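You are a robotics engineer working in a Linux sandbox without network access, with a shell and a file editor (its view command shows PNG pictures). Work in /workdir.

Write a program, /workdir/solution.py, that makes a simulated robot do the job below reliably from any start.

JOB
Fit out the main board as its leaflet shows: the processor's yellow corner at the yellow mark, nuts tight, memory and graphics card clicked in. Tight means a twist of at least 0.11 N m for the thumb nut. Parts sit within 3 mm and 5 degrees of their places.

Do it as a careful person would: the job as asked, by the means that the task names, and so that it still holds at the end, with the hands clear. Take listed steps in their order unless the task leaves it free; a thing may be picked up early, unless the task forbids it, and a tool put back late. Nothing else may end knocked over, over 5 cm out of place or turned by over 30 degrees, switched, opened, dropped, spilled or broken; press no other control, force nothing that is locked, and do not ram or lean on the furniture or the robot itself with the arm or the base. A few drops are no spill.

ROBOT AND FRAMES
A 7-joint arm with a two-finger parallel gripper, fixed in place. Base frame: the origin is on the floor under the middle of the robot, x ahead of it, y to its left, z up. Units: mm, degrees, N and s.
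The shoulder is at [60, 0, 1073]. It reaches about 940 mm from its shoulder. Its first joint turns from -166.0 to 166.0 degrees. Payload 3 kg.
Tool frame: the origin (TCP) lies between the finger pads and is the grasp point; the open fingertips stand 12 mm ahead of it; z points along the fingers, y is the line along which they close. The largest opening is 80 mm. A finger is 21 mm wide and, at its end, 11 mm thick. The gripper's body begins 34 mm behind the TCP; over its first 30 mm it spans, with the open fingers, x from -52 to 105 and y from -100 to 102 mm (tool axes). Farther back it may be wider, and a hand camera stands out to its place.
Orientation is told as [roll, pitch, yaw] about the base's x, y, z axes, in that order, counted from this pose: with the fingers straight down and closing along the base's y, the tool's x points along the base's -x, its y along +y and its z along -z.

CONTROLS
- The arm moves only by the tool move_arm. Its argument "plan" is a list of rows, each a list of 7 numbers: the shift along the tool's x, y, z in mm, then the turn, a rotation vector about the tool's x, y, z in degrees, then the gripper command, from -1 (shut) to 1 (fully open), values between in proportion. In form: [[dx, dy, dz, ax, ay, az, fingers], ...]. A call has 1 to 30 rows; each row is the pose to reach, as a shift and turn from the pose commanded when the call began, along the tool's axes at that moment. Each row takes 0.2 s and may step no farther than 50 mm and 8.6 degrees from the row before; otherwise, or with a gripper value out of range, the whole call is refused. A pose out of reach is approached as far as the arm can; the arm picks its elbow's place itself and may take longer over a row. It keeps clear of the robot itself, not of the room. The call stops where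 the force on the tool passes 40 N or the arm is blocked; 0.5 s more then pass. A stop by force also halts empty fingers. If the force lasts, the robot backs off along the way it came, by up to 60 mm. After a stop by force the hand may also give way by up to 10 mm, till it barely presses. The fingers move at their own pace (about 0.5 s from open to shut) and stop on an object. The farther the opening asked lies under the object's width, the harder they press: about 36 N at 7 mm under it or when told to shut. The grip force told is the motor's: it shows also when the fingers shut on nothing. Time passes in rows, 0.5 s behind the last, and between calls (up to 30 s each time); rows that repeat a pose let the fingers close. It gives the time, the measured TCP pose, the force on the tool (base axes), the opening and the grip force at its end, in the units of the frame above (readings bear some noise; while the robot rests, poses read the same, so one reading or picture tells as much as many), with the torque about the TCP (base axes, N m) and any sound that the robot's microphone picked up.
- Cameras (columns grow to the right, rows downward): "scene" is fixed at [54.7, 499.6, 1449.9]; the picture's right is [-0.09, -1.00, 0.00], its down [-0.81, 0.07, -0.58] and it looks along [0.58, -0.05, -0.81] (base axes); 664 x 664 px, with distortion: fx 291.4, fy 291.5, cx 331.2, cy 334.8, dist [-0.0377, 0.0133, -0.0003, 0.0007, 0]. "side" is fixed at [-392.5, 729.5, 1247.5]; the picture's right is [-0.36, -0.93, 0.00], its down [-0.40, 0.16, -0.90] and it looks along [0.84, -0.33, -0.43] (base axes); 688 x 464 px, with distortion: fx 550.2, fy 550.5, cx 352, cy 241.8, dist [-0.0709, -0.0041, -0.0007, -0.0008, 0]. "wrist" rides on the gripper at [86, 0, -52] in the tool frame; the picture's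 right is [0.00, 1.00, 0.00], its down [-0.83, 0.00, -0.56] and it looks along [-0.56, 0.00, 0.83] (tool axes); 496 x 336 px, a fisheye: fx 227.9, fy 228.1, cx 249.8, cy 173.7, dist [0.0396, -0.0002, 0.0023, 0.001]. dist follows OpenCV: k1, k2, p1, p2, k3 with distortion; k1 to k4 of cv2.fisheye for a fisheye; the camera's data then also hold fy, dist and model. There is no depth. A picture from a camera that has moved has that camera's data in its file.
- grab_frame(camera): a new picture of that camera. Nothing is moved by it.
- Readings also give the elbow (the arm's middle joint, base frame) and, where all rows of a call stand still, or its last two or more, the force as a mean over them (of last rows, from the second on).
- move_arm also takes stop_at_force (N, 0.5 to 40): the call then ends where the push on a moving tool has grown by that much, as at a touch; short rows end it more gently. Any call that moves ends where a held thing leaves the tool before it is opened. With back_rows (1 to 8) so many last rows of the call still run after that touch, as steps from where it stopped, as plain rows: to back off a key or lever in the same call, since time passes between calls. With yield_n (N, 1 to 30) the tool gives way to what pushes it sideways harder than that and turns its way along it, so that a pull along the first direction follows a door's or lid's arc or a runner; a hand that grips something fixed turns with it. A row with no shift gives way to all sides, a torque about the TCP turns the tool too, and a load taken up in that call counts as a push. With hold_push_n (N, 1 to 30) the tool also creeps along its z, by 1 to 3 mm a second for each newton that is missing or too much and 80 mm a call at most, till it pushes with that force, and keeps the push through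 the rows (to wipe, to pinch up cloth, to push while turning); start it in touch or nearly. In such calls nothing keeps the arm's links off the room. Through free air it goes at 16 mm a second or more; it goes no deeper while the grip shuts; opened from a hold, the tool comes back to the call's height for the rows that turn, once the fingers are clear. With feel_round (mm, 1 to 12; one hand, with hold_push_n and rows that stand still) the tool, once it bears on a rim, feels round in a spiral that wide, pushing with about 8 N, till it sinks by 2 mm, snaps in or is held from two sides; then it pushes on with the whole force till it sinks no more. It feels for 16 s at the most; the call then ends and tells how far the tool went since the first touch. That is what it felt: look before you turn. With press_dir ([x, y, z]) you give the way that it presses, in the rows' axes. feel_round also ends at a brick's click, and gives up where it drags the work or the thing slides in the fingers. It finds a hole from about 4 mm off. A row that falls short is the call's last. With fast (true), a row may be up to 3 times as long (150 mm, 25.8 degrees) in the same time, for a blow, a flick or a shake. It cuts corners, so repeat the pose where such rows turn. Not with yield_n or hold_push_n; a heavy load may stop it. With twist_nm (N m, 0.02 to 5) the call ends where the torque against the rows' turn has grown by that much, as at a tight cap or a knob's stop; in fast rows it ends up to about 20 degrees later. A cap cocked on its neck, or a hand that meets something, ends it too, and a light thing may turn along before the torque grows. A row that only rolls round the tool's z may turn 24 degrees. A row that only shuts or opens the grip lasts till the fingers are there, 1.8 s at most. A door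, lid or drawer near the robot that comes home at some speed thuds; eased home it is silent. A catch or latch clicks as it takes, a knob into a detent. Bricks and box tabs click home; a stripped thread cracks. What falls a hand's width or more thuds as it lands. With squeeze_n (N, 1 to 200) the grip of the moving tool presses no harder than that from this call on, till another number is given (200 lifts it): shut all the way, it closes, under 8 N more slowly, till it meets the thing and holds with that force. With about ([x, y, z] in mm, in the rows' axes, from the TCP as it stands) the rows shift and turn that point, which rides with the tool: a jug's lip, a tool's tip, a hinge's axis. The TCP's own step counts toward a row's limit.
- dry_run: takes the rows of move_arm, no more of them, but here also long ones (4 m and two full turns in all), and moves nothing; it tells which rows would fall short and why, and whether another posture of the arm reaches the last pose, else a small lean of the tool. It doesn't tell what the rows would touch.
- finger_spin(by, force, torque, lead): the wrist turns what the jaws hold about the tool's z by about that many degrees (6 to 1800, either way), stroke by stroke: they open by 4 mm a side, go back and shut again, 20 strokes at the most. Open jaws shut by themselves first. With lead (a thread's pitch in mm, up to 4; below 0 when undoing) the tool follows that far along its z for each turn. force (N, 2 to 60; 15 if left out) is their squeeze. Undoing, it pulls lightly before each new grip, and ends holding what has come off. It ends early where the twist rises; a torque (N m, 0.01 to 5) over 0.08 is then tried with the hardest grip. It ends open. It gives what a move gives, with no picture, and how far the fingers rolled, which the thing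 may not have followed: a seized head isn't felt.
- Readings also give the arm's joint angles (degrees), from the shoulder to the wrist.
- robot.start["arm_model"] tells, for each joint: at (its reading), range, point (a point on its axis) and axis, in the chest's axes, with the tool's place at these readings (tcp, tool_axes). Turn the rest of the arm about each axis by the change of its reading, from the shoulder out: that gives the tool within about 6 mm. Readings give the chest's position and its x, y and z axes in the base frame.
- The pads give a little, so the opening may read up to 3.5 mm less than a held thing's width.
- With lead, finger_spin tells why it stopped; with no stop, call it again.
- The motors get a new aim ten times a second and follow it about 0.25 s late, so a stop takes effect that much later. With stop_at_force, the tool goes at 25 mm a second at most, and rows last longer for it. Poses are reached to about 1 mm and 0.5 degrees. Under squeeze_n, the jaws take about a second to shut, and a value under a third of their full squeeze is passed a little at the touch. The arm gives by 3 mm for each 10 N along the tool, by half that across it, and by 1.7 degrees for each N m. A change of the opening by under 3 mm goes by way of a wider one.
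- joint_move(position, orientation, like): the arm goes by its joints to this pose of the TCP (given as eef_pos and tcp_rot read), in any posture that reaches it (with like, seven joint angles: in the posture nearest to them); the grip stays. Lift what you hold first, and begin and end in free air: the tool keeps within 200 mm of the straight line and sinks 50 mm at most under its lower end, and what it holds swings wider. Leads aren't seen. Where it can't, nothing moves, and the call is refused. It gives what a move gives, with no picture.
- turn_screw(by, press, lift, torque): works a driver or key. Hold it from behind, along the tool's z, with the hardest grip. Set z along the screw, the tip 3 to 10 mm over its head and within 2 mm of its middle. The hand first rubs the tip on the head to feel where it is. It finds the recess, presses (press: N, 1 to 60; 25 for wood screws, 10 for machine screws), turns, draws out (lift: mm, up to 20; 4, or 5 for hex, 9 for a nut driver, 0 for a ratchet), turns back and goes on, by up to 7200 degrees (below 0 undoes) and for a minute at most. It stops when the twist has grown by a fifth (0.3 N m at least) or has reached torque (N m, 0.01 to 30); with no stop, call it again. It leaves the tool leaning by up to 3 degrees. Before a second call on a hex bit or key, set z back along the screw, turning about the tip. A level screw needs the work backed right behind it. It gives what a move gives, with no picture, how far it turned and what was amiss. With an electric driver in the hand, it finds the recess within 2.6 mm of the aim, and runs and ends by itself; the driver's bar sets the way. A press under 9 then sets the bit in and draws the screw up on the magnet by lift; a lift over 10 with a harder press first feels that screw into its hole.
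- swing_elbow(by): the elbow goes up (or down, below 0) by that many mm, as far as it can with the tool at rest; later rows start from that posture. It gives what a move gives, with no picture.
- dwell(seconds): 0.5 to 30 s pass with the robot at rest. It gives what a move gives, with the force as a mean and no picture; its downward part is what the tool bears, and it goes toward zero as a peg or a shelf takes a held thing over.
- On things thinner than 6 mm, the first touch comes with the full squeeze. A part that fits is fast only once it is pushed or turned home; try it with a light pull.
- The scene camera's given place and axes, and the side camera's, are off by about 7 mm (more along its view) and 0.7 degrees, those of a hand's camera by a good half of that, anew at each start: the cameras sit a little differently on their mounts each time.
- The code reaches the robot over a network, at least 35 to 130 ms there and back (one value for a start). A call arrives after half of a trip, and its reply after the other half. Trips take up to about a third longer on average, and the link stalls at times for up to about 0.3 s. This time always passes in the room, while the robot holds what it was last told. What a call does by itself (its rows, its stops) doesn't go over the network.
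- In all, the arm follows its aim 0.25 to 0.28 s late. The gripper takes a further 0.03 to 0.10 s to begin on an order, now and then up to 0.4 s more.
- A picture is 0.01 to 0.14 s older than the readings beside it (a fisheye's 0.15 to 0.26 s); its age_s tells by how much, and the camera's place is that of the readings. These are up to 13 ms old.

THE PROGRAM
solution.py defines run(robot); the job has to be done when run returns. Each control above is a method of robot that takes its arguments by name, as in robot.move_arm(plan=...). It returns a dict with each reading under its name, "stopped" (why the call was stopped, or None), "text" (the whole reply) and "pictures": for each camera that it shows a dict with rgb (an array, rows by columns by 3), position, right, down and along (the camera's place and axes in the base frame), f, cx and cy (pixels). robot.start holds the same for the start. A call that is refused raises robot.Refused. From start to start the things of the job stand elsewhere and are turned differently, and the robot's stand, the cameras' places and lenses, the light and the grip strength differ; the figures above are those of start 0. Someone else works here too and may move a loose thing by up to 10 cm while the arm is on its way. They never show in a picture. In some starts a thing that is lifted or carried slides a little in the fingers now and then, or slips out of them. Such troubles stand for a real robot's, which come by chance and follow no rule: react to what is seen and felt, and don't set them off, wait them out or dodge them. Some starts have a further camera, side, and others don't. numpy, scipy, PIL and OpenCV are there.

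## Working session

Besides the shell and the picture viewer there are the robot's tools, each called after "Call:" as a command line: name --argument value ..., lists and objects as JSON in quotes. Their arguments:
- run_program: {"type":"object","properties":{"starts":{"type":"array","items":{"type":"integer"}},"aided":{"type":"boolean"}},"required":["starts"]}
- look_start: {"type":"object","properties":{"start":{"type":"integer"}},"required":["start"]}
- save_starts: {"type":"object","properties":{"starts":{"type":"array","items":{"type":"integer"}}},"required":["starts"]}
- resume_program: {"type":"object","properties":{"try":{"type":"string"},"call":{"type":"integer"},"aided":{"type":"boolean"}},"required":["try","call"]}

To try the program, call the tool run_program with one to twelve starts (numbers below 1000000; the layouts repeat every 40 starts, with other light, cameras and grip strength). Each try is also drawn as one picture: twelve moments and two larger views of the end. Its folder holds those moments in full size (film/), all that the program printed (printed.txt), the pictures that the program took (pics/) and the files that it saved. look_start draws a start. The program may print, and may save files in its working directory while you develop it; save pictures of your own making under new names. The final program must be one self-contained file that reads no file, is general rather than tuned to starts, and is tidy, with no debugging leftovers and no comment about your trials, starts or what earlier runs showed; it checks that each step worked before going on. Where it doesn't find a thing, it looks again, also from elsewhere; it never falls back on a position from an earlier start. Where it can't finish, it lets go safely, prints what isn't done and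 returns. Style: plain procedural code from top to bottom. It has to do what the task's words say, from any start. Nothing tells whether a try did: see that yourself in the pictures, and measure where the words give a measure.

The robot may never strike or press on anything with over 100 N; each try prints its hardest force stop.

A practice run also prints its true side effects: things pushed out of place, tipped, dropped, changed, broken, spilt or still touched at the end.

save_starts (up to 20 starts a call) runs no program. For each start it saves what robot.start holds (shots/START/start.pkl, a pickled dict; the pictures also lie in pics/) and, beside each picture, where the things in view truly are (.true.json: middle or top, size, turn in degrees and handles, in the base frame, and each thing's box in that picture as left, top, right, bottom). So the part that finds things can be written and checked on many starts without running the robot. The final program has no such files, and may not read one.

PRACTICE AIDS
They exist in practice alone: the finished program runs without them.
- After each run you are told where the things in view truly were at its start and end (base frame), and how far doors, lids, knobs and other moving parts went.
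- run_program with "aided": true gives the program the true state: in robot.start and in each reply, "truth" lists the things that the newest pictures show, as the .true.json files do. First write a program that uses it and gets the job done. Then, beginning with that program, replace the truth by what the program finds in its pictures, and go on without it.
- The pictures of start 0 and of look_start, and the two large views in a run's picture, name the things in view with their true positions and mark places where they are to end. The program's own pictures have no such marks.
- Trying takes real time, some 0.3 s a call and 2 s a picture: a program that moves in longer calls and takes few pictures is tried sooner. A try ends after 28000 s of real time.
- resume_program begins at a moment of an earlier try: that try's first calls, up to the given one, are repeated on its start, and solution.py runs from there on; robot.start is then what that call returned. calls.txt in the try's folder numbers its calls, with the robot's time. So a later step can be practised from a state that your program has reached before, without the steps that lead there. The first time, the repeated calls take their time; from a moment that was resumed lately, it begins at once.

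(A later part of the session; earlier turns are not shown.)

```bash
cd /workdir && cat src/40_motion.py src/35_room.py
```

```text
# ---------------------------------------------------------------- moving the arm

SHOULDER = np.array([60.0, 0.0, 1073.0])
STRETCH = 704.0  # farthest place of the wrist from the shoulder that is used
CLEAR_Z = 830.0  # low things that the job does not use end under this height
CARRY_Z = 803.0  # and those next to the holder under this

state = {}


class Trouble(Exception):
    """A step did not work, and may be tried again."""


class Impasse(Exception):
    """The job cannot go on."""


def note(reply):
    """Keeps a reply's readings."""
    pose = np.eye(4)
    pose[:3, :3] = Rotation.from_euler("xyz", reply["tcp_rot"], degrees=True).as_matrix() @ DOWNWARD[:3, :3]
    pose[:3, 3] = reply["eef_pos"]
    state.update(reply=reply, tool=pose, width=reply["width"])
    if "snap" in str(reply.get("heard")) or "click" in str(reply.get("heard")):
        state["clicked"] = True
    return reply


def begin(robot):
    note(robot.start)
    told = make_view(robot.start["pictures"]["wrist"])["told"]
    state.update(robot=robot, aim=state["tool"], opening=state["width"], mount=inverse(state["tool"]) @ told,
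                 loose=[], fitted=[], met=[], slides=[], empty=[], losses=[], held=None, placed=None, surveys=0,
                 searches=0, clicked=False, drawn=np.eye(4))


def send(poses, **options):
    """One call of move_arm through these poses. Tells whether it ran to its end."""
    steps = [inverse(state["aim"]) @ pose for pose in poses]
    fingers = float(np.clip(state["opening"] / 40 - 1, -1, 1))
    plan = [[*map(float, step[:3, 3]), *map(float, turn_of(step)), fingers] for step in steps]
    reply = note(state["robot"].move_arm(plan=plan, **options))
    ended = reply["stopped"] is None and "out of reach" not in reply["text"]
    resting = len(poses) > 1 and np.allclose(poses[-1], poses[-2])
    adrift = "hold_push_n" in options or (resting and gap(poses[-1], state["tool"])[0] > 3.5)  # a push shifts the aim
    debug("   adrift", D(inverse(state["tool"]) @ poses[-1]), options, only=adrift and ended)
    state["aim"] = poses[-1] if ended and not adrift else state["tool"]
    return ended


def bearing(place):
    """The direction from the shoulder to a place."""
    return np.degrees(np.arctan2(place[1] - SHOULDER[1], place[0] - SHOULDER[0]))


def wrist_roll(pose):
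    """The last joint's angle at a pose, about; of the two ways round, the one nearer the joint's middle."""
    return wrap(bearing(pose[:3, 3]) - yaw_of(pose) + 45) - 45


def wrist_bend(pose):
    """The last joint but one's angle at a pose, about."""
    flange = carry(pose, (0, 0, -207)) - SHOULDER
    lean = np.arctan2(pose[:3, 2] @ unit(flange * (1, 1, 0)), -pose[2, 2])
    out, up = np.hypot(*flange[:2]) - 88 * np.cos(lean), flange[2] - 88 * np.sin(lean)
    span, upper_arm, forearm = np.hypot(out, up), 326.6, 392.8
    fold = np.arccos(np.clip((forearm ** 2 + span ** 2 - upper_arm ** 2) / (2 * forearm * span), -1, 1))
    return 78 + np.degrees(np.arctan2(up, out) - fold - lean)


def overreach(pose):
    """By how much a tool pose lies beyond the arm's stretch; below 0 within it."""
    flange = carry(pose, (0, 0, -207)) - SHOULDER
    along = flange @ pose[:3, 2]
    return np.hypot(along, np.linalg.norm(flange - along * pose[:3, 2]) - 88) - STRETCH


def path(start, goal, step):
    """Poses on the straight way between two poses, rolling the way that the wrist allows."""
    roll = wrap(yaw_of(goal) - yaw_of(start))
    expected = state["reply"]["joint angles"][6] + wrap(bearing(goal[:3, 3]) - bearing(start[:3, 3])) - roll
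    if abs(roll) > 25:
        roll += 360 * round((expected - wrist_roll(goal)) / 360)
    lean = turn_of(inverse(spin(z=roll) @ start) @ goal)
    way = goal[:3, 3] - start[:3, 3]
    count = max(1, int(np.ceil(max(np.linalg.norm(way) / step, (abs(roll) + np.linalg.norm(lean)) / 8.3) - 0.01)))
    poses = []
    for share in np.arange(1, count + 1) / count:
        poses.append(spin(z=roll * share) @ start @ frame(turn=lean * share))
        poses[-1][:3, 3] = start[:3, 3] + way * share
    return poses


def follow(poses, **options):
    """Takes the tool through the poses. Tells whether it got to the last."""
    rows = [row for before, pose in zip([state["aim"], *poses], poses) for row in path(before, pose, 48)]
    return all(send(rows[first:first + 24], **options) for first in range(0, len(rows), 24))


def move(goal, step=45.0, rest=0, **options):
    return follow(path(state["aim"], goal, step) + [goal] * rest, **options)


def go(goal, **options):
    """A move through free air."""
    if not move(goal, **options):
        raise Trouble("the arm was stopped on its way")


def raised(pose, height):
    return shift(z=height) @ pose


def withdrawn(tool, distance):
    """The tool drawn back from a grip: upward, or along its fingers if one of them stands over the other."""
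    return tool @ shift(z=-distance) if abs(tool[2, 1]) > 0.2 else raised(tool, distance)


def at_height(pose, z):
    return raised(pose, z - pose[2, 3])


def within_reach(pose):
    """The pose, drawn level toward the shoulder as far as the arm's stretch asks."""
    while overreach(pose) > 0:
        pose = shift(*(2 * unit((SHOULDER - pose[:3, 3]) * (1, 1, 0)))) @ pose
    return pose


def too_low(pose, points):
    """By how much the hand, or what it carries between holder and board, is lower than is safe among unknown things."""
    floor = CLEAR_Z if state["surveys"] else CLEAR_Z + 50
    lowest = carry(pose, points)[:, 2].min() + (CLEAR_Z - CARRY_Z if state["held"] else 0)
    return floor - min(lowest, carry(pose, HAND_POINTS)[:, 2].min())


def travel(goal, rest=2):
    """Up, across above the things on the way, and down to the goal."""
    start, points, things = state["aim"], moving_points(), obstacles()
    for rise in range(0, 200, 10):
        ends = [raised(pose, max(too_low(pose, points) + rise, 0)) for pose in (start, goal)]
        across = [within_reach(pose) for pose in path(*ends, 28)[:-1]] + ends[1:]
        if room_along(across, points, things) > 14:
            break
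    if not follow(path(start, ends[0], 30) + across + path(ends[1], goal, 30) + [goal] * rest):
        raise Trouble("the arm was stopped on its way")


def settle(goal, within=0.4):
    """Brings the tool exactly to a nearby pose: small strokes work the joints' friction off."""
    for _ in range(5):
        if not follow(path(state["aim"], goal, 5) + [raised(goal, 0.2 * (row % 2)) for row in range(1, 7)]):
            raise Trouble("the arm was stopped on its way")
        error = state["tool"][:3, 3] - goal[:3, 3]
        turn_error = turn_of(inverse(goal) @ state["tool"])
        if np.linalg.norm(error * (1, 1, 0.6)) < within and np.linalg.norm(turn_error) < within:
            return
        state["aim"] = shift(*(0.6 * error)) @ state["aim"] @ frame(turn=0.6 * turn_error)


def downward():
    """The way down in the axes of the tool."""
    return list(map(float, -state["aim"][2, :3]))


def push_down(force, rows, **options):
    send([state["aim"]] * rows, hold_push_n=force, press_dir=downward(), **options)


def set_fingers(opening, squeeze=200):
    """Opens or shuts the fingers to so many mm."""
    state["opening"] = opening
    send([state["aim"]] * 2, squeeze_n=squeeze)


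def snap():
    """A wrist picture; the tool must have come to rest."""
    picture = state["robot"].grab_frame(camera="wrist")["pictures"]["wrist"]
    return make_view(picture, state["tool"], state["width"])


def viewpoint(target, distance, yaw, dip):
    """The tool pose at which the camera looks at a target along a yaw, dip degrees below level."""
    camera_dip = np.degrees(np.arcsin(state["mount"][2, 2]))
    pose = spin(z=yaw) @ spin(y=dip - camera_dip) @ DOWNWARD
    pose[:3, 3] = np.array(target) - carry(pose @ state["mount"], (0, 0, distance))
    return pose


def look(target, distance, yaw, dip):
    """Goes to a viewpoint, no lower than is safe, and takes a picture."""
    pose, points, things = within_reach(viewpoint(target, distance, yaw, dip)), moving_points(), obstacles()
    while too_low(pose, points) > 0 or clearance(carry(pose, points), things) < 15:
        pose = within_reach(raised(pose, 5))
    travel(pose)
    return snap()


# ---------------------------------------------------------------- keeping clear of things

def box_points(boxes, step):
    """Points that fill the boxes."""
    grids = [np.meshgrid(*[np.linspace(a, b, int(np.ceil((b - a) / step)) + 1) for a, b in zip(low, high)])
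             for low, high in boxes]
    return np.vstack([np.stack(grid, -1).reshape(-1, 3) for grid in grids])


HAND_BOXES = [block_of(0, 0, 26, 102, -46, -34), block_of(0, 0, 32, 102, -110, -46), block_of(0, 0, 50, 50, -220, -110),
              block_of(70, 0, 44, 15, -90, -42), block_of(-41, 0, 11, 15, -90, -44), block_of(-39, 0, 7, 65, -95, -55)]
HAND_POINTS = box_points(HAND_BOXES, 14)


def hand_points(opening):
    """Points of the hand in the tool frame."""
    return np.vstack([HAND_POINTS, box_points(finger_boxes(opening), 6)])


def swept_points(width, opening, step=3):
    """Points in the tool frame that the fingertips pass through as they shut from an opening to a width."""
    finger = box_points([((-10.5, width / 2, 12 - step), (10.5, opening / 2 + 12, 12))], step)
    return np.vstack([finger, finger * (1, -1, 1)])


def moving_points():
    """Points of the hand as it is now, and of what it holds."""
    held, points = state["held"], hand_points(state["width"])
    return np.vstack([points, carry(held["pose"], box_points(PARTS[held["kind"]]["boxes"], 10))]) if held else points


def fitted_things():
    return [(state["board"] @ place, PARTS[kind]["boxes"]) for kind, place in state["fitted"]]


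def loose_things(parts):
    return [(part["pose"], PARTS[part["kind"]]["boxes"]) for part in parts]


def obstacles(but=None):
    """The known things as frames with their boxes."""
    things = [(np.eye(4), [block_of(0, 0, 2000, 2000, TABLE_Z - 200, TABLE_Z)])]
    things += [(state[name], boxes) for name, boxes in (("board", BOARD_BOXES), ("holder", HOLDER_BOXES))
               if name in state]
    return things + loose_things(part for part in state["loose"] if part is not but) + fitted_things()


def distances(points, things, most=20.0):
    """The distance from each point to the things, up to a most; below 0 inside them."""
    flat = points.reshape(-1, 3)
    least = np.full(len(flat), most)
    for pose, boxes in things:
        local, (lows, highs) = carry(inverse(pose), flat), np.array(boxes, float).transpose(1, 0, 2)
        near = np.flatnonzero(((local > lows.min(0) - most) & (local < highs.max(0) + most)).all(1))
        if len(near):
            local = local[near].T
            close = ((lows < local.max(1) + most) & (highs > local.min(1) - most)).all(1)
            for low, high in zip(lows[close, :, None], highs[close, :, None]):
                beyond = np.maximum(low - local, local - high)
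                apart = np.linalg.norm(np.maximum(beyond, 0), axis=0) + np.minimum(beyond.max(0), 0)
                least[near] = np.minimum(least[near], apart)
    return least.reshape(points.shape[:-1])


def clearance(points, things):
    return distances(points, things).min()


def room_along(poses, points, things):
    return clearance(np.vstack([carry(pose, points) for pose in poses]), things)


def lies_on(name, half_x, half_y, place):
    return (np.abs(carry(inverse(state[name]), place)[:2]) < (half_x, half_y)).all()


def on_holder(place):
    return lies_on("holder", 122.5, 160, place)


def on_board(place):
    return lies_on("board", 112.5, 112.5, place)


def ground_under(place):
    """The height of the face that a thing at this place would rest on."""
    if on_board(place):
        covered = not wanted("water block") and lies_on("board", 25, 25, place + 24 * state["board"][:3, 1])
        return COOLER_Z if covered else BOARD_Z
    spot = carry(inverse(state["holder"]), place)[:2]
    tops = [high[2] for low, high in HOLDER_BOXES[:3] if (spot > low[:2]).all() and (spot < high[:2]).all()]
    return HOLDER_Z + max(tops) if tops else TABLE_Z
```

Call:
run_program --starts '[0,9,10,12]' --aided true

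```text
start 0: the program ran to its end; ended at 570 s after 189 calls; force stops 0; side effects: mb gpu is still touched; picture: runs/040_start0/film.png
truly, at the start (base frame, mm): main board middle [537.0, 375.0, 765.0], turned 55.0 degrees; processor middle [334.0, 490.0, 760.0], turned -45.0 degrees; water block middle [438.0, 598.0, 766.0], turned 124.0 degrees; thumb nut middle [249.0, 601.0, 762.0], turned -124.0 degrees; thumb nut middle [129.0, 627.0, 753.0], turned -144.0 degrees; thumb nut middle [226.0, 521.0, 753.0], turned -116.0 degrees; thumb nut middle [247.0, 476.0, 753.0], turned -78.0 degrees; memory stick middle [304.0, 684.0, 769.0], turned -45.0 degrees; memory stick middle [339.0, 648.0, 769.0], turned -45.0 degrees; graphics card middle [459.0, 701.0, 805.0], turned -45.0 degrees; keycap middle [662.0, 163.0, 746.0], turned -50.0 degrees; keycap middle [701.0, 202.0, 746.0], turned -39.0 degrees; keycap middle [699.0, 126.0, 746.0], turned -42.0 degrees; keycap middle [740.0, 240.0, 746.0], turned -50.0 degrees; keycap middle [738.0, 165.0, 746.0], turned -45.0 degrees
truly, at the end (base frame, mm): main board middle [537.0, 375.0, 765.0], turned 55.0 degrees; processor middle [557.0, 361.0, 773.0], turned 55.0 degrees; water block middle [558.0, 362.0, 787.0], turned -124.0 degrees; thumb nut middle [230.0, 584.0, 762.0], turned -125.0 degrees; thumb nut middle [129.0, 627.0, 753.0], turned -144.0 degrees; thumb nut middle [215.0, 509.0, 753.0], turned -113.0 degrees; thumb nut middle [247.0, 476.0, 753.0], turned -78.0 degrees; memory stick middle [286.0, 665.0, 769.0], turned -46.0 degrees; memory stick middle [321.0, 630.0, 769.0], turned -46.0 degrees; graphics card middle [341.0, 599.0, 791.0], turned -137.0 degrees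; parts holder middle [358.0, 598.0, 759.0], turned -46.0 degrees; glue stick middle [431.0, 877.0, 788.0], turned -45.0 degrees; arcade stick case middle [108.0, 829.0, 786.0], turned -45.0 degrees
Stopped: the hand met something on its way to the graphics card.
END regained 1
END real 661 cpu 251 {'grab_frame': (45, 59), 'move_arm': (144, 213)} fitted 2

start 9: the program ran to its end; ended at 559 s after 169 calls; force stops 0; side effects: mb gpu is still touched; picture: runs/040_start9/film.png
truly, at the start (base frame, mm): main board middle [511.0, 386.0, 765.0], turned -67.0 degrees; processor middle [220.0, 485.0, 760.0], turned -46.0 degrees; water block middle [338.0, 563.0, 764.0], turned -57.0 degrees; thumb nut middle [88.0, 566.0, 762.0], turned -154.0 degrees; thumb nut middle [46.0, 589.0, 753.0], turned -176.0 degrees; thumb nut middle [139.0, 553.0, 762.0], turned 115.0 degrees; thumb nut middle [178.0, 517.0, 762.0], turned -46.0 degrees; memory stick middle [193.0, 679.0, 769.0], turned -46.0 degrees; memory stick middle [227.0, 643.0, 769.0], turned -46.0 degrees; graphics card middle [348.0, 694.0, 805.0], turned -46.0 degrees; keycap middle [595.0, 166.0, 746.0], turned -39.0 degrees; keycap middle [556.0, 127.0, 746.0], turned -50.0 degrees; keycap middle [634.0, 205.0, 746.0], turned -50.0 degrees; keycap middle [631.0, 129.0, 746.0], turned -45.0 degrees; keycap middle [593.0, 91.0, 746.0], turned -42.0 degrees; keycap middle [672.0, 244.0, 746.0], turned -39.0 degrees
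truly, at the end (base frame, mm): main board middle [511.0, 386.0, 765.0], turned -67.0 degrees; processor middle [489.0, 377.0, 773.0], turned -67.0 degrees; water block middle [489.0, 377.0, 787.0], turned -67.0 degrees; thumb nut middle [89.0, 566.0, 762.0], turned -154.0 degrees; thumb nut middle [46.0, 589.0, 753.0], turned -176.0 degrees; thumb nut middle [140.0, 554.0, 762.0], turned 115.0 degrees; thumb nut middle [179.0, 518.0, 762.0], turned -46.0 degrees; memory stick middle [193.0, 680.0, 769.0], turned -46.0 degrees; memory stick middle [228.0, 644.0, 769.0], turned -46.0 degrees; graphics card middle [349.0, 696.0, 820.0], turned -47.0 degrees; parts holder middle [265.0, 612.0, 759.0], turned -46.0 degrees; glue stick middle [325.0, 841.0, 788.0], turned -45.0 degrees; cotton bud pot middle [382.0, 919.0, 787.0], turned -45.0 degrees; leaflet middle [607.0, 714.0, 873.0], turned -40.0 degrees; lid middle [456.0, 1001.0, 893.0], turned -45.0 degrees; penetrating oil can middle [456.0, 1001.0, 821.0], turned -45.0 degrees
Stopped: the graphics card does not go between its clips.
END regained 1
END real 725 cpu 313 {'grab_frame': (42, 58), 'move_arm': (127, 204)} fitted 2

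start 10: the program ran to its end; ended at 617 s after 223 calls; force stops 0; side effects: none; picture: runs/040_start10/film.png
truly, at the start (base frame, mm): main board middle [706.0, 397.0, 765.0], turned -35.0 degrees; processor middle [422.0, 448.0, 760.0], turned -44.0 degrees; water block middle [521.0, 528.0, 766.0], turned 147.0 degrees; thumb nut middle [236.0, 571.0, 753.0], turned 126.0 degrees; thumb nut middle [248.0, 525.0, 753.0], turned -43.0 degrees; thumb nut middle [354.0, 547.0, 762.0], turned -143.0 degrees; thumb nut middle [366.0, 484.0, 762.0], turned -54.0 degrees; memory stick middle [389.0, 642.0, 769.0], turned -44.0 degrees; memory stick middle [425.0, 607.0, 769.0], turned -44.0 degrees; graphics card middle [544.0, 661.0, 805.0], turned -44.0 degrees
truly, at the end (base frame, mm): main board middle [670.0, 361.0, 765.0], turned -47.0 degrees; processor middle [653.0, 345.0, 773.0], turned -47.0 degrees; water block middle [653.0, 345.0, 787.0], turned 132.0 degrees; thumb nut middle [236.0, 571.0, 753.0], turned 126.0 degrees; thumb nut middle [248.0, 525.0, 753.0], turned -43.0 degrees; thumb nut middle [342.0, 506.0, 762.0], turned -143.0 degrees; thumb nut middle [355.0, 442.0, 762.0], turned -54.0 degrees; memory stick middle [377.0, 600.0, 769.0], turned -44.0 degrees; memory stick middle [413.0, 565.0, 769.0], turned -44.0 degrees; graphics card middle [664.0, 601.0, 768.0], turned -50.0 degrees; parts holder middle [451.0, 536.0, 759.0], turned -44.0 degrees; glue stick middle [502.0, 806.0, 788.0], turned -45.0 degrees; arcade stick case middle [179.0, 759.0, 786.0], turned -45.0 degrees; leaflet middle [806.0, 662.0, 873.0], turned -48.0 degrees; cotton bud pot middle [559.0, 884.0, 787.0], turned -45.0 degrees
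Stopped: the graphics card cannot be raised where it lies.
END regained 0
END real 619 cpu 203 {'grab_frame': (61, 75), 'move_arm': (162, 223)} fitted 2

start 12: the program ran to its end; ended at 1492 s after 183 calls; force stops 1, the hardest at 41 N; side effects: mb gpu is still touched; picture: runs/040_start12/film.png
truly, at the start (base frame, mm): main board middle [678.0, 387.0, 765.0], turned -48.0 degrees; processor middle [441.0, 455.0, 760.0], turned -45.0 degrees; water block middle [499.0, 549.0, 767.0], turned 121.0 degrees; thumb nut middle [225.0, 601.0, 753.0], turned -19.0 degrees; thumb nut middle [281.0, 624.0, 753.0], turned 43.0 degrees; thumb nut middle [345.0, 673.0, 753.0], turned 171.0 degrees; thumb nut middle [415.0, 520.0, 762.0], turned -160.0 degrees; memory stick middle [410.0, 648.0, 769.0], turned -45.0 degrees; memory stick middle [445.0, 613.0, 769.0], turned -45.0 degrees; graphics card middle [565.0, 666.0, 805.0], turned -45.0 degrees; parts holder middle [483.0, 582.0, 759.0], turned -45.0 degrees
truly, at the end (base frame, mm): main board middle [665.0, 372.0, 765.0], turned -52.0 degrees; processor middle [646.0, 356.0, 773.0], turned -52.0 degrees; water block middle [646.0, 357.0, 787.0], turned 128.0 degrees; thumb nut middle [225.0, 601.0, 753.0], turned -19.0 degrees; thumb nut middle [281.0, 624.0, 753.0], turned 43.0 degrees; thumb nut middle [345.0, 673.0, 753.0], turned 171.0 degrees; thumb nut middle [374.0, 480.0, 762.0], turned -162.0 degrees; memory stick middle [373.0, 609.0, 769.0], turned -46.0 degrees; memory stick middle [407.0, 573.0, 769.0], turned -46.0 degrees; graphics card middle [572.0, 596.0, 824.0], turned -86.0 degrees; parts holder middle [444.0, 541.0, 759.0], turned -46.0 degrees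; leaflet middle [852.0, 675.0, 873.0], turned -48.0 degrees; glue stick middle [537.0, 841.0, 788.0], turned -45.0 degrees; cotton bud pot middle [594.0, 919.0, 787.0], turned -45.0 degrees
Stopped: the arm was stopped on its way.
END regained 0
END real 2078 cpu 1387 {'grab_frame': (63, 81), 'move_arm': (120, 416)} fitted 2
```

```bash
cd /workdir && cp dev/final_039.py solution.py; for s in 0 9; do echo "=== $s"; sed -n '/DROPPED/,$p' runs/040_start$s/log.txt | cut -c1-210 | grep -v '^  #' | head -110; done
```

```text
=== 0
DROPPED graphics card row 10 of 10 (469.90 465.00 949.50 | yaw 39.90 tilt 179.90)
board (0.02 0.03 -0.00 | 0.00 0.00 -0.03) 0.87
holder (359.90 597.45 748.99 | yaw -46.04 tilt 0.00) 0.43
survey 
   thumb nut (213.04 507.79 755.29 | yaw 58.21 tilt 150.53) 0.92 
   memory stick (288.78 662.90 769.52 | yaw -46.41 tilt 0.01) 0.89 
   thumb nut (130.21 626.91 752.99 | yaw 0.00 tilt 0.02) 0.83 
   thumb nut (246.65 476.37 753.00 | yaw -0.00 tilt 0.00) 0.82 
   graphics card (449.27 522.22 794.44 | yaw 27.63 tilt 2.93) 0.82 
   memory stick (321.04 628.15 769.48 | yaw -46.16 tilt 0.01) 0.79 
   thumb nut (229.24 584.03 762.00 | yaw -0.00 tilt 0.00) 0.75
see graphics card (449.49 522.18 794.64 | yaw 27.78 tilt 3.20) [np.float64(0.68), np.float64(0.66)] fallen
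grasp graphics card 3 (-8.00 0.00 30.00 | 0.00 180.00 0.00) w 37 49 tool (441.67 519.95 824.60 | yaw 27.78 tilt 3.20)
see graphics card (449.54 522.13 794.69 | yaw 27.78 tilt 3.11) [np.float64(0.69), 0.23] fallen
shut t 289.6 F [0.03, -0.01, 0.06] M [-0.03, 0.01, 0.03] w 36.8 35.4 |  
REGAINED
DROPPED graphics card row 8 of 8 (463.40 503.70 950.50 | yaw 23.50 tilt 179.43)
board (-0.14 -0.04 -0.01 | 0.00 0.00 0.01) 0.88
holder (357.97 599.32 748.99 | yaw -46.00 tilt 0.00) 0.41
holder (359.87 597.75 748.99 | yaw -45.99 tilt 0.00) 0.5
survey 
   memory stick (288.63 662.68 769.43 | yaw -45.97 tilt 0.01) 0.92 
   thumb nut (229.74 583.75 762.01 | yaw -0.00 tilt 0.01) 0.87 
   memory stick (321.56 629.26 769.42 | yaw -46.03 tilt 0.01) 0.87 
   thumb nut (130.45 626.80 752.99 | yaw 0.00 tilt 0.03) 0.80 
   thumb nut (215.22 509.11 753.00 | yaw -0.00 tilt 0.01) 0.79 
   thumb nut (246.83 475.39 753.01 | yaw -0.00 tilt 0.01) 0.73 
   graphics card (477.27 567.57 778.74 | yaw 17.14 tilt 70.60) 0.71
see graphics card (476.14 568.08 779.54 | yaw 17.85 tilt 70.77) [0.75, 0.73] fallen
grasp graphics card 261 (84.00 -9.50 62.00 | -69.28 69.28 69.28) w 2 14 tool (559.58 627.79 801.04 | yaw 92.93 tilt 20.02)
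see graphics card (476.14 568.24 779.67 | yaw 17.67 tilt 70.68) [0.71, 0.6] fallen
shut t 388.9 F [0.23, 0.18, 0.28] M [0.0, 0.03, 0.01] w 1.4 22.5 |  
stand 49 (52.00 -72.00 0.00 | 0.00 0.00 180.00)
carried t 403.5 F [-0.55, 0.59, -1.46] M [0.04, 0.0, 0.02] w 1.1 22.4 |  
in hand (0.85 0.88 -0.73 | 1.40 -2.29 3.85)
laid t 406.3 F [-0.51, -1.31, 1.37] M [0.18, -0.08, -0.01] w 1.4 22.6 |  
loosened t 407.3 F [0.37, -0.76, 1.06] M [0.16, -0.09, 0.01] w 1.4 23.0 |  
   STOP take/stand_card/follow/<genexpr>/send stopped in row 6: the held thing left the tool; the commanded pose is now the measured one None t 409.0 [0.1, 0.5, 0.5] [224.3, 509.5, 820.1]
TROUBLE the graphics card did not tip up
 t 409.0 F [0.1, 0.5, 0.5] M [0.01, 0.0, 0.0] w 0.1 10.9 | stopped in row 6: the held thing left the tool; the commande 
board (-0.00 -0.15 -0.01 | 0.00 0.00 -0.01) 0.89
holder (358.22 597.49 748.99 | yaw -45.32 tilt 0.00) 0.44
survey 
   graphics card (330.83 500.14 771.82 | yaw 143.23 tilt 80.74) 0.88 
   thumb nut (212.95 509.88 755.38 | yaw 120.71 tilt 153.88) 0.88 
   memory stick (321.56 628.22 769.48 | yaw -46.26 tilt 0.00) 0.86 
   thumb nut (246.78 476.06 753.00 | yaw -0.00 tilt 0.01) 0.85 
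   memory stick (289.04 662.75 769.53 | yaw -46.24 tilt 0.01) 0.84 
   thumb nut (129.10 627.15 752.99 | yaw 0.00 tilt 0.01) 0.80 
   thumb nut (229.75 583.86 762.00 | yaw -0.00 tilt 0.01) 0.74
see graphics card (330.88 501.14 773.63 | yaw 146.13 tilt 80.97) [0.7, 0.68] fallen
grasp graphics card 256 (84.00 -9.50 62.00 | -69.28 -69.28 -69.28) w 2 14 tool (227.91 497.08 792.90 | yaw 56.83 tilt 9.03)
see graphics card (331.01 501.11 773.83 | yaw 147.10 tilt 81.14) [0.68, 0.66] fallen
shut t 508.1 F [0.06, -0.19, -0.06] M [-0.03, 0.07, 0.02] w 1.2 22.4 |  
stand 40 (4.00 -5.00 0.00 | -0.00 -0.00 -90.00)
carried t 521.9 F [-0.11, -0.03, -4.34] M [-0.38, 0.05, 0.0] w 1.5 23.2 |  
in hand (1.38 1.85 -3.24 | 0.01 -1.70 -0.99)
laid t 524.7 F [-0.57, 0.12, 0.84] M [0.03, 0.12, 0.05] w 1.4 23.0 |  
loosened t 525.7 F [-0.7, 0.19, 0.71] M [0.08, 0.17, 0.03] w 1.4 22.6 |  
tipped t 531.3 F [0.0, -0.3, -2.0] M [-0.1, 0.02, -0.02] w 2.5 6.8 |  
stands? (-0.94 6.21 2.14 | -1.46 1.43 -1.46) tilt 20.49 0.08
see graphics card (340.87 597.01 790.42 | yaw 44.02 tilt 120.11) [0.12, 0.82] fallen
grasp graphics card 366 (84.00 -15.62 62.36 | -64.84 -64.84 -72.01) w 2 14 tool (320.18 494.57 774.08 | yaw 132.35 tilt 24.13)
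see graphics card (340.42 597.76 790.80 | yaw 44.61 tilt 119.82) [0.69, np.float64(0.14)] fallen
TROUBLE the hand met something on its way to the graphics card
 t 570.3 F [-0.4, -0.4, 0.5] M [-0.01, 0.02, -0.03] w 13.4 0.1 | stopped in row 8: the force on the tool changed by as much a 
Stopped: the hand met something on its way to the graphics card.
END regained 1
END real 661 cpu 251 {'grab_frame': (45, 59), 'move_arm': (144, 213)} fitted 2
=== 9
DROPPED graphics card row 5 of 5 (456.30 564.90 947.90 | yaw 125.10 tilt 179.59)
board (0.28 0.01 -0.01 | 0.00 0.00 -0.13) 0.91
holder (264.66 612.57 748.99 | yaw -45.97 tilt 0.00) 0.58
survey 
   thumb nut (177.16 516.68 762.00 | yaw -0.00 tilt 0.01) 0.92 
   memory stick (226.77 643.56 769.45 | yaw -46.30 tilt 0.01) 0.89 
   thumb nut (82.70 567.10 753.00 | yaw -0.00 tilt 0.02) 0.89 
   thumb nut (45.51 588.46 752.98 | yaw 0.00 tilt 0.03) 0.88 
   graphics card (428.22 628.93 808.80 | yaw -42.21 tilt 21.39) 0.83 
   memory stick (192.23 679.83 769.52 | yaw -46.27 tilt 0.02) 0.80 
   thumb nut (139.30 553.10 762.00 | yaw 0.00 tilt 0.00) 0.73 
   graphics card (463.22 606.22 785.32 | yaw -88.51 tilt 54.80) 0.55
see graphics card (426.06 628.76 809.65 | yaw -42.07 tilt 21.33) [0.89, 0.31] fallen
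grasp graphics card 21 (-8.00 0.00 30.00 | 0.00 180.00 0.00) w 37 49 tool (431.62 634.45 839.67 | yaw -42.07 tilt 21.33)
see graphics card (426.20 628.77 809.47 | yaw -42.11 tilt 21.37) [0.81, 0.15] fallen
shut t 430.7 F [0.05, 0.06, 0.05] M [-0.01, -0.02, 0.01] w 36.8 30.2 |  
REGAINED
DROPPED graphics card row 5 of 5 (448.30 577.00 948.30 | yaw -55.20 tilt 179.60)
board (0.05 -0.10 -0.00 | 0.00 0.00 -0.02) 0.9
holder (264.30 612.73 748.98 | yaw -45.90 tilt 0.00) 0.58
survey 
   thumb nut (134.58 552.83 762.97 | yaw 121.20 tilt 22.11) 0.90 
   memory stick (226.67 644.12 769.47 | yaw -45.99 tilt 0.01) 0.90 
   thumb nut (177.11 517.04 762.00 | yaw -0.00 tilt 0.01) 0.89 
   thumb nut (82.24 567.35 753.00 | yaw -0.00 tilt 0.02) 0.87 
   thumb nut (45.27 588.70 752.98 | yaw 0.00 tilt 0.03) 0.85 
   graphics card (432.38 634.94 809.68 | yaw -40.03 tilt 28.38) 0.81 
   memory stick (191.82 679.95 769.51 | yaw -46.04 tilt 0.01) 0.77
see graphics card (430.88 633.77 812.29 | yaw -39.17 tilt 28.53) [0.82, 0.16] fallen
grasp graphics card 77 (-0.00 -1.24 41.22 | -164.00 0.00 -0.00) w 43 55 tool (449.54 636.33 848.97 | yaw 135.86 tilt 18.28)
see graphics card (430.85 633.73 811.98 | yaw -39.36 tilt 28.29) [0.79, np.float64(0.15)] fallen
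scoop t 532.5 F [-0.17, -0.22, 0.37] M [-0.05, 0.08, 0.0] w 42.2 16.4 |  
scoop t 534.1 F [-1.6, -2.24, -3.46] M [-0.14, -0.01, 0.12] w 41.9 15.1 |  
scoop t 535.7 F [-1.81, -1.82, -3.71] M [-0.11, 0.09, 0.12] w 41.3 16.5 |  
scoop t 537.8 F [-1.16, -1.71, -3.38] M [-0.09, 0.03, 0.06] w 40.7 16.7 |  
scoop t 539.9 F [0.37, -0.36, -2.17] M [0.0, 0.01, 0.01] w 37.5 15.9 |  
shut t 540.9 F [0.45, -0.5, -2.73] M [-0.01, -0.05, 0.01] w 37.9 29.6 |  
stow (-1.00 -0.04 0.09 | -0.04 0.49 0.08) 0.77
touch down (0.29 -0.11 -30.00 | -0.04 -0.29 0.22) t 552.5 F [1.1, 0.4, -2.8] M [-0.05, -0.05, -0.02] w 37.6 29.7 | stopped in row 4: the force on the tool changed by as much a 
   STOP persist/take/stow_card/push_down/send stopped in row 3: it sank and bears again, or is held from two sides; the commanded pose is now the measured one None t 559.1 [1.0, 0.2, -3.1] [347.9, 698.3, 867.0]
feel (-4.74 -1.78 -15.74 | -1.15 0.50 0.52) t 559.1 F [-0.52, 0.6, 2.28] M [-0.03, 0.01, -0.02] w 36.6 27.3 | stopped in row 3: it sank and bears again, or is held from t {'the tool went since the first touch':
TROUBLE the graphics card does not go between its clips
 t 559.1 F [-0.52, 0.6, 2.28] M [-0.03, 0.01, -0.02] w 36.6 27.3 | stopped in row 3: it sank and bears again, or is held from t {'the tool went since the first touch': '[-2.1, 4.5, -14.3]'}
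Stopped: the graphics card does not go between its clips.
END regained 1
END real 725 cpu 313 {'grab_frame': (42, 58), 'move_arm': (127, 204)} fitted 2
```

```bash
cd /workdir && for s in 10 12; do echo "=== $s"; sed -n '/DROPPED/,$p' runs/040_start$s/log.txt | cut -c1-230 | grep -v -e '^   thumb' -e '^   memory' -e '^board' | head -120; done
```

```text
=== 10
DROPPED graphics card row 7 of 7 (675.00 472.10 949.60 | yaw -45.70 tilt 179.68)
  #35 t=350
  #36 t=355
holder (451.31 536.98 748.98 | yaw -43.66 tilt 0.00) 0.62
  #37 t=377
survey 
   graphics card (665.42 601.01 769.24 | yaw 131.05 tilt 101.33) 0.80 
  #38 t=388
  #39 t=396
see graphics card (665.91 601.06 768.47 | yaw 132.45 tilt 101.21) [np.float64(0.87), 0.47] fallen
  #40 t=412
holder (450.80 536.83 748.97 | yaw -43.69 tilt 0.00) 0.62
raise card (106.14 147.36 10.14 | -11.22 0.15 -6.13) 141.90689968905355
TROUBLE the graphics card cannot be raised where it lies
 t 412.2 F [-0.22, -0.03, -0.2] M [0.01, 0.02, 0.01] w 80.1 0.1 |  
  #41 t=422
  #42 t=427
holder (450.91 536.77 748.96 | yaw -43.69 tilt 0.00) 0.64
  #43 t=450
survey 
   graphics card (664.79 600.37 769.47 | yaw 131.10 tilt 101.45) 0.77
  #44 t=458
  #45 t=466
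see graphics card (665.76 601.26 768.52 | yaw 132.61 tilt 101.24) [np.float64(0.83), np.float64(0.81)] fallen
  #46 t=480
holder (450.83 536.73 748.96 | yaw -43.63 tilt 0.00) 0.61
raise card (105.99 147.33 10.22 | -11.25 0.13 -6.18) 142.0641907081896
TROUBLE the graphics card cannot be raised where it lies
 t 480.2 F [-0.16, -0.06, 0.19] M [-0.03, 0.02, -0.01] w 80.1 0.0 |  
  #47 t=490
  #48 t=494
holder (451.22 536.85 748.95 | yaw -43.69 tilt 0.00) 0.63
  #49 t=519
survey 
   graphics card (665.35 600.56 769.47 | yaw 132.30 tilt 101.36) 0.79 
  #50 t=523
  #51 t=532
see graphics card (665.79 601.19 768.65 | yaw 132.49 tilt 101.15) [np.float64(0.81), 0.39] fallen
  #52 t=547
holder (451.19 536.84 748.94 | yaw -43.67 tilt 0.00) 0.63
raise card (105.77 147.07 10.29 | -11.16 0.15 -6.13) 141.5915416139871
TROUBLE the graphics card cannot be raised where it lies
 t 547.3 F [-0.16, -0.38, 0.12] M [-0.01, 0.02, 0.0] w 80.1 0.0 |  
  #53 t=557
  #54 t=562
holder (451.17 536.69 748.94 | yaw -43.69 tilt 0.00) 0.63
  #55 t=585
survey 
   graphics card (665.30 600.52 769.03 | yaw 130.91 tilt 101.33) 0.80 
  #56 t=593
  #57 t=601
see graphics card (665.72 601.20 768.54 | yaw 132.39 tilt 101.21) [np.float64(0.88), 0.47] fallen
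  #58 t=617
holder (450.86 536.49 748.93 | yaw -43.69 tilt 0.00) 0.64
raise card (105.67 147.53 10.25 | -11.22 0.17 -6.10) 141.86259394775658
TROUBLE the graphics card cannot be raised where it lies
 t 616.6 F [-0.26, -0.1, 0.34] M [-0.02, -0.01, -0.03] w 80.1 0.0 |  
Stopped: the graphics card cannot be raised where it lies.
END regained 0
END real 619 cpu 203 {'grab_frame': (61, 75), 'move_arm': (162, 223)} fitted 2
=== 12
DROPPED graphics card row 4 of 4 (618.20 530.90 948.80 | yaw -48.80 tilt 179.90)
  #21 t=198
  #22 t=203
holder (443.64 541.66 748.99 | yaw -46.32 tilt 0.00) 0.52
  #23 t=236
  #24 t=270
  #25 t=281
  #26 t=314
  #27 t=338
  #28 t=371
  #29 t=406
  #30 t=440
  #31 t=462
  #32 t=494
  #33 t=529
  #34 t=568
survey 
  #35 t=603
holder (443.86 541.41 748.99 | yaw -46.36 tilt 0.00) 0.5
  #36 t=637
  #37 t=671
  #38 t=705
  #39 t=738
  #40 t=771
  #41 t=804
  #42 t=839
  #43 t=873
  #44 t=907
  #45 t=947
  #46 t=985
  #47 t=1018
survey 
  #48 t=1052
holder (443.03 541.59 748.98 | yaw -46.29 tilt 0.00) 0.52
  #49 t=1085
  #50 t=1118
  #51 t=1152
  #52 t=1185
  #53 t=1219
  #54 t=1252
  #55 t=1287
  #56 t=1320
  #57 t=1355
  #58 t=1388
  #59 t=1422
  #60 t=1456
survey 
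   graphics card (558.73 555.34 781.63 | yaw 117.68 tilt 102.73) 0.49
   STOP look/travel/follow/<genexpr>/send stopped in row 24: the force on the tool passed its limit at 41 N (the readings are from after the stop); the commanded pose is now the measured one 1, the hardest at 41 N t 1491.6 [-0.6, 
TROUBLE the arm was stopped on its way
 t 1491.6 F [-0.6, 0.2, 0.6] M [-0.02, -0.13, 0.01] w 80.4 0.0 | stopped in row 24: the force on the tool passed its limit at 
Stopped: the arm was stopped on its way.
END regained 0
END real 2078 cpu 1387 {'grab_frame': (63, 81), 'move_arm': (120, 416)} fitted 2
```

```bash
cd /workdir && diff -r dev/src_039 src | cut -c1-200 | head -300; cat dev/strip.py
```

```text
diff -r dev/src_039/20_vision.py src/20_vision.py
301a302,314
> def nine_spokes(view, middle, span):
>     """The middle of a wheel of nine spokes and 80 mm across, if one shows on the level round a place."""
>     points, colours = plan_picture(view, middle, span, 2.5)
>     offsets = np.arange(-40, 41, 2.5)
>     plane = offsets[:, None] + 1j * offsets
>     ring = abs(abs(plane) - 32) < 7
>     wheel = np.exp(9j * np.angle(plane)) * ring / ring.sum()
>     light = np.log(colours.mean(2) + 15)
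>     likeness = np.hypot(cv2.filter2D(light, -1, wheel.real), cv2.filter2D(light, -1, wheel.imag))
>     likeness *= cv2.filter2D(colours.any(2) * 1.0, -1, ring / ring.sum()) > 0.9
>     return [points[np.unravel_index(likeness.argmax(), likeness.shape)]] if likeness.max() > 0.165 else []
> 
> 
diff -r dev/src_039/30_models.py src/30_models.py
110a111,132
> def rounded_rim(eye, rim):
>     """Of the rim of a face with rounded edges, the part that bounds the body as the eye sees it."""
>     normal = rim[0, 9:12].copy()
>     rim[:, 9:12] = unit(eye - rim[:, :3])
>     rim[:, 6:9] = unit(np.cross(rim[:, 9:12], rim[:, 3:6]))
>     rim[:, :3] -= 3 * rim[:, 6:9]
>     return rim[rim[:, 6:9] @ normal < 0.05]
> 
> 
> FAN = (-1.2, 18.4, 2.3)  # its middle on the graphics card
> 
> 
> def fan_outline(eye):
>     blade = np.vstack([edge((26, -7.5, -6.1), (39, -7.5, -6.1), UP, BRIGHT, 5),
>                        edge((40.5, -4, -2.7), (40.5, 5, -2.7), UP, BRIGHT, 4),
>                        edge((40, 5.3, -1.35), (24, 5.3, -1.35), UP, BRIGHT, 5)])
>     rim = chain([(80, 42.4), (-83.3, 42.4), (-83.3, -46.8), (80, -46.8)], 15.35, DARK, (6.5, 6, 6.5))
>     return np.vstack([*[placed(shift(*FAN) @ spin(x=-90) @ spin(z=yaw), blade) for yaw in range(0, 360, 40)],
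>                       rounded_rim(eye, placed(spin(x=-90), rim)),
>                       edge((83.25, 18.2, -44), (83.25, 18.2, 56), (0, 1, 0), BRIGHT, 6)])
> 
> 
121,125c143,147
<     rim = chain([(80, 15.35), (-84.1, 15.35), (-84.1, -15.35), (80, -15.35)], 46.8, DARK, (6.5, 4, 6.5))
<     rim[:, 9:12] = unit(eye - rim[:, :3])
<     rim[:, 6:9] = unit(np.cross(rim[:, 9:12], rim[:, 3:6]))
<     rim[:, :3] -= 3 * rim[:, 6:9]  # the cover's edges are rounded
<     rows.append(rim[rim[:, 8] < 0.05])
---
>     if eye[2] > 47:
>         rim = chain([(80, 15.35), (-84.1, 15.35), (-84.1, -15.35), (80, -15.35)], 46.8, DARK, (6.5, 4, 6.5))
>         rows.append(rounded_rim(eye, rim))
>     if unit(eye)[1] > 0.4:
>         rows.append(fan_outline(eye))
173,174c195,197
<         "falls": [(spin(x=-tilt), height, 4) for tilt, height in
<                   ((0, 66), (-25, 57), (20, 51), (45, 46), (60, 39), (75, 30), (90, 18.5))],
---
>         "falls": [*[(spin(x=-tilt), height, 4) for tilt, height in
>                     ((0, 66), (-25, 57), (20, 51), (45, 46), (60, 39), (75, 30), (90, 18.5), (105, 30))],
>                   *[(spin(x=tilt), height, 4) for tilt, height in ((65, 38), (90, 26), (115, 38))]],
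diff -r dev/src_039/50_find.py src/50_find.py
114a115,119
> def spot_of(kind, pose):
>     """The spot that gives a part away at a pose; a graphics card that lies on its stripes shows its fan."""
>     return np.array(FAN if kind == "graphics card" and pose[2, 1] > 0.7 else PARTS[kind]["spot"][0])
> 
> 
117,118c122
<     spot, _, _, size = PARTS[kind]["spot"]
<     eye = camera_of(view)[:3, 3]
---
>     size, eye = PARTS[kind]["spot"][3], camera_of(view)[:3, 3]
122c126
<         rise = height + carry(turn, spot)[2]
---
>         rise = height + carry(turn, spot_of(kind, turn))[2]
125c129
<         turns = yawed(range(0, 360, yaw_step), turn @ shift(*-np.array(spot)))
---
>         turns = yawed(range(0, 360, yaw_step), turn @ shift(*-spot_of(kind, turn)))
172c176,177
<     found = patches(plainest(kind, [view], middle)[0], middle, span, mix, least, size, 16)
---
>     found = nine_spokes(view, np.r_[middle[:2], COOLER_Z], span) if kind == "graphics card" else []
>     found += patches(plainest(kind, [view], middle)[0], middle, span, mix, least, size, 16)
diff -r dev/src_039/60_handle.py src/60_handle.py
93a94,100
> def bracket_grip(side, slant, depth, yaw):
>     """The tool on the end of the card's bracket, from the stripes' side (-1) or the fan's (1); square at slant 90."""
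>     mirror = np.diag([1.0, -side, 1.0, 1.0])
>     corner = shift(84, -18.5, 51.5) @ spin(x=max(slant - 90, 0)) @ shift(y=depth)
>     return mirror @ corner @ spin(x=min(slant, 90)) @ grip(0, 10.5, 0, yaw) @ mirror
> 
> 
95c102
<     """From above; at a slant if it leans far."""
---
>     """From above; at a slant if it leans far; by its bracket if it lies flat."""
96a104,105
>     grips += [(250 + 4 * (slant - 90) + 8 * (21 - depth), bracket_grip(side, slant, depth, yaw), 1.5)
>               for side in (-1, 1) for slant in (90, 96, 104) for depth in (21, 16) for yaw in (90, 270)]
167c176
<     spot, mix, least, size = PARTS[kind]["spot"]
---
>     spot, (_, mix, least, size) = spot_of(kind, before), PARTS[kind]["spot"]
216c225
<     return abs(state["width"] + 1 - state["held"]["width"]) < 3
---
>     return abs(state["width"] + 1 - state["held"]["width"]) < 3 and state["width"] > 0.3
diff -r dev/src_039/67_card.py src/67_card.py
5,8c5,76
< def bracket_grip(slant):
<     """The tool on the end of the card's bracket: from the top at slant 0, from the stripes' side at 90."""
<     corner = shift(84, -18.5, 51.5) @ spin(x=max(slant - 90, 0)) @ shift(y=12)
<     return corner @ spin(x=min(slant, 90)) @ grip(0, 10.5, 0, 270)
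---
> COVER, CONTACTS, PLATE = shift(0, 18.5, -45.2), shift(0, -14, -56.4), shift(0, -18.5, -45.2)  # the edges at its foot
> STANDING = 19.0  # at this tilt toward its fan it stands on the first two
> 
> 
> def rolled(pose, *stages):
>     """The card's poses as it is tipped over edges at its foot, over each by an angle."""
>     cards = [pose]
>     for foot, angle in stages:
>         turns = np.linspace(0, angle, round(abs(angle) / 2.7) + 1)[1:]
>         cards += [cards[-1] @ foot @ spin(x=turn) @ inverse(foot) for turn in turns]
>     return cards
> 
> 
> def rising(foot):
>     """The card's and the tool's poses as the pinched card is tipped up till it stands with its cover at a place."""
>     holding = inverse(state["held"]["pose"])
>     side, pinch = -np.sign(holding[1, 2]), shift(84, carry(holding, (0, 0, 12))[1], 51.5)
>     stages, give = ([(COVER, -57)], 52) if side < 0 else ([(CONTACTS, 87), (PLATE, 8)], 72)
>     cards = rolled(foot @ spin(x=-STANDING) @ inverse(COVER), *stages)[::-1]
>     return cards, [card @ pinch @ spin(x=side * min(3.4 * index, give)) @ inverse(pinch) @ holding
>                    for index, card in enumerate(cards)]
> 
> 
> def plan_stand():
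>     """The place on the holder where the pinched card is best tipped up, and its cost."""
>     kind, place = STEPS[-1]
>     things, points = obstacles()[1:], box_points(PARTS[kind]["boxes"], 7)
>     things[1] = state["holder"], HOLDER_BOXES[1:]
>     spots = [shift(52, y) @ spin(z=yaw) for y in range(-100, 81, 4) for yaw in (0, 180)]
>     spots += [shift(x, -5) @ spin(z=yaw) for x in range(-32, 81, 4) for yaw in (90, 270)]
>     options = []
>     for foot in (state["holder"] @ spot for spot in spots):
>         cards, tools = rising(foot)
>         cost = tightness(room_along(cards[9::4] + cards[-1:], points, things))
>         cost += 15 * max(-room_along(cards[:1], points, things), 0)
>         options.append((cost + awkwardness(tools[0]) + awkwardness(tools[-1]), foot))
> 
>     def extra(foot):
>         cards, tools = rising(foot)
>         return (crowding(tools[0], 2, obstacles()) + crowding(tools[-1], 14, obstacles())
>                 + plan_grasp({"kind": kind, "pose": cards[-1]}, place)[0])
> 
>     return cheapest(options, extra)
> 
> 
> def stand_card():
>     """Carries the card by its bracket to the holder, and tips it up in a light pinch till it stands by itself."""
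>     cost, foot = plan_stand()
>     debug("stand", round(cost), D(inverse(state["holder"]) @ foot))
>     cards, tools = rising(foot)
>     travel(raised(tools[0], 30))
>     brief("carried")
>     debug("in hand", D(inverse(state["tool"] @ state["held"]["pose"]) @ fit(card_outline, state["tool"] @ state["held"]["pose"], [snap()], (2, 3, 3, 6, 3, 4), (12, 9, 7, 5, 3, 2, 2))[0]))
>     go(tools[0], step=4, rest=2)
>     brief("laid")
>     set_fingers(0, squeeze=5)
>     brief("loosened")
>     if not follow(tools[1:] + tools[-1:], stop_at_force=9):
>         raise Trouble("the graphics card did not tip up")
>     brief("tipped")
>     card = cards[-1]
>     for _ in range(4):
>         card, share = fit(card_outline, card, [snap()], (3, 6, 1, 5, 1, 4), (12, 9, 7, 5, 3, 2, 2))
>         excess = tilt_of(card) - STANDING - 0.9
>         debug("stands?", D(inverse(cards[-1]) @ card), "tilt %.2f" % tilt_of(card), round(share, 2))
>         if share < 0.4 or abs(excess) < 0.6:
>             break
>         turn = card @ COVER @ spin(x=np.clip(excess, -8, 8)) @ inverse(card @ COVER)
>         settle(turn @ state["tool"], 0.6)
>         card = turn @ card
>     let_go(14)
>     expect("graphics card", card)
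13,16c81,82
<     cover, contacts = shift(0, 18.5, -45.2), shift(0, -14, -56.4)
<     cards = [pose @ cover @ spin(x=angle) @ inverse(cover) for angle in np.linspace(0, 71, 27)]
<     cards += [cards[-1] @ contacts @ spin(x=angle) @ inverse(contacts) for angle in np.linspace(2.5, 38.5, 16)]
<     return cards, [card @ bracket_grip(max(104 - 3.4 * index, 27)) for index, card in enumerate(cards)]
---
>     cards = rolled(pose, (COVER, 90 - STANDING), (CONTACTS, 38.5))
>     return cards, [card @ bracket_grip(-1, max(104 - 3.4 * index, 27), 12, 270) for index, card in enumerate(cards)]
30c96
<     reach_for(part, views, lambda: (0, (bracket_grip(104), 1.5, 14)))
---
>     reach_for(part, views, lambda: (0, (bracket_grip(-1, 104, 12, 270), 1.5, 14)))
diff -r dev/src_039/70_fit.py src/70_fit.py
147a148,149
>         elif held["width"] < 2:
>             stand_card()
"""final build: src without debug()/brief() statements"""
import ast, glob, re, sys
parts = [open(f).read().strip("\n") for f in sorted(glob.glob('/workdir/src/*.py'))]
text = "\n\n\n".join(parts) + "\n"
tree = ast.parse(text); drop = set()
for n in ast.walk(tree):
    if isinstance(n, ast.Expr) and isinstance(n.value, ast.Call) and getattr(n.value.func, 'id', '') in ('debug', 'brief'):
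        drop |= set(range(n.lineno, n.end_lineno + 1))
text = "".join(l for i, l in enumerate(text.splitlines(True), 1) if i not in drop)
text = re.sub(r"\n{4,}", "\n\n\n", text)
out = sys.argv[1] if len(sys.argv) > 1 else '/workdir/solution.py'
open(out, 'w').write(text)
# unused names, undefined names, long lines
import builtins
tree = ast.parse(text)
top = {n.name for n in tree.body if isinstance(n, (ast.FunctionDef, ast.ClassDef))}
for n in tree.body:
    if isinstance(n, ast.Assign): top |= {x.id for t in n.targets for x in ast.walk(t) if isinstance(x, ast.Name)}
    if isinstance(n, (ast.Import, ast.ImportFrom)): top |= {a.asname or a.name for a in n.names}
loads = [x.id for x in ast.walk(tree) if isinstance(x, ast.Name) and isinstance(x.ctx, ast.Load)]
print("unused top:", sorted(top - set(loads) - {"run"}))
for f in tree.body:
    if isinstance(f, ast.FunctionDef):
        st = {x.id for x in ast.walk(f) if isinstance(x, ast.Name) and isinstance(x.ctx, ast.Store)} | {a.arg for x in ast.walk(f) if isinstance(x, ast.arguments) for a in x.args + [x.vararg, x.kwarg] if a}
        st |= {x.name for x in ast.walk(f) if isinstance(x, (ast.FunctionDef, ast.ExceptHandler)) and x is not f and x.name}
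        ld = {x.id for x in ast.walk(f) if isinstance(x, ast.Name) and isinstance(x.ctx, ast.Load)}
        if st - ld - {"_"}: print("unused in", f.name, st - ld - {"_"})
        if ld - st - top - set(dir(builtins)): print("undefined in", f.name, ld - st - top - set(dir(builtins)))
        if (st & top): print("shadows in", f.name, st & top)
print("lines", text.count("\n"), "longest", max(map(len, text.split("\n"))), "over 120:", sum(len(l) > 120 for l in text.split("\n")))
```

```bash
cd /workdir && mv src dev/src_040_card && cp -r dev/src_039 src && python3 dev/strip.py /tmp/final.py && cmp /tmp/final.py dev/final_039.py && cmp solution.py dev/final_039.py && echo identical; df -h /workdir | tail -1; free -m | head -2
```

```text
unused top: []
lines 2030 longest 120 over 120: 0
identical
/dev/vda        252G  5.6G   76G   7% /
               total        used        free      shared  buff/cache   available
Mem:            3987         322        3734          13         109        3664
```

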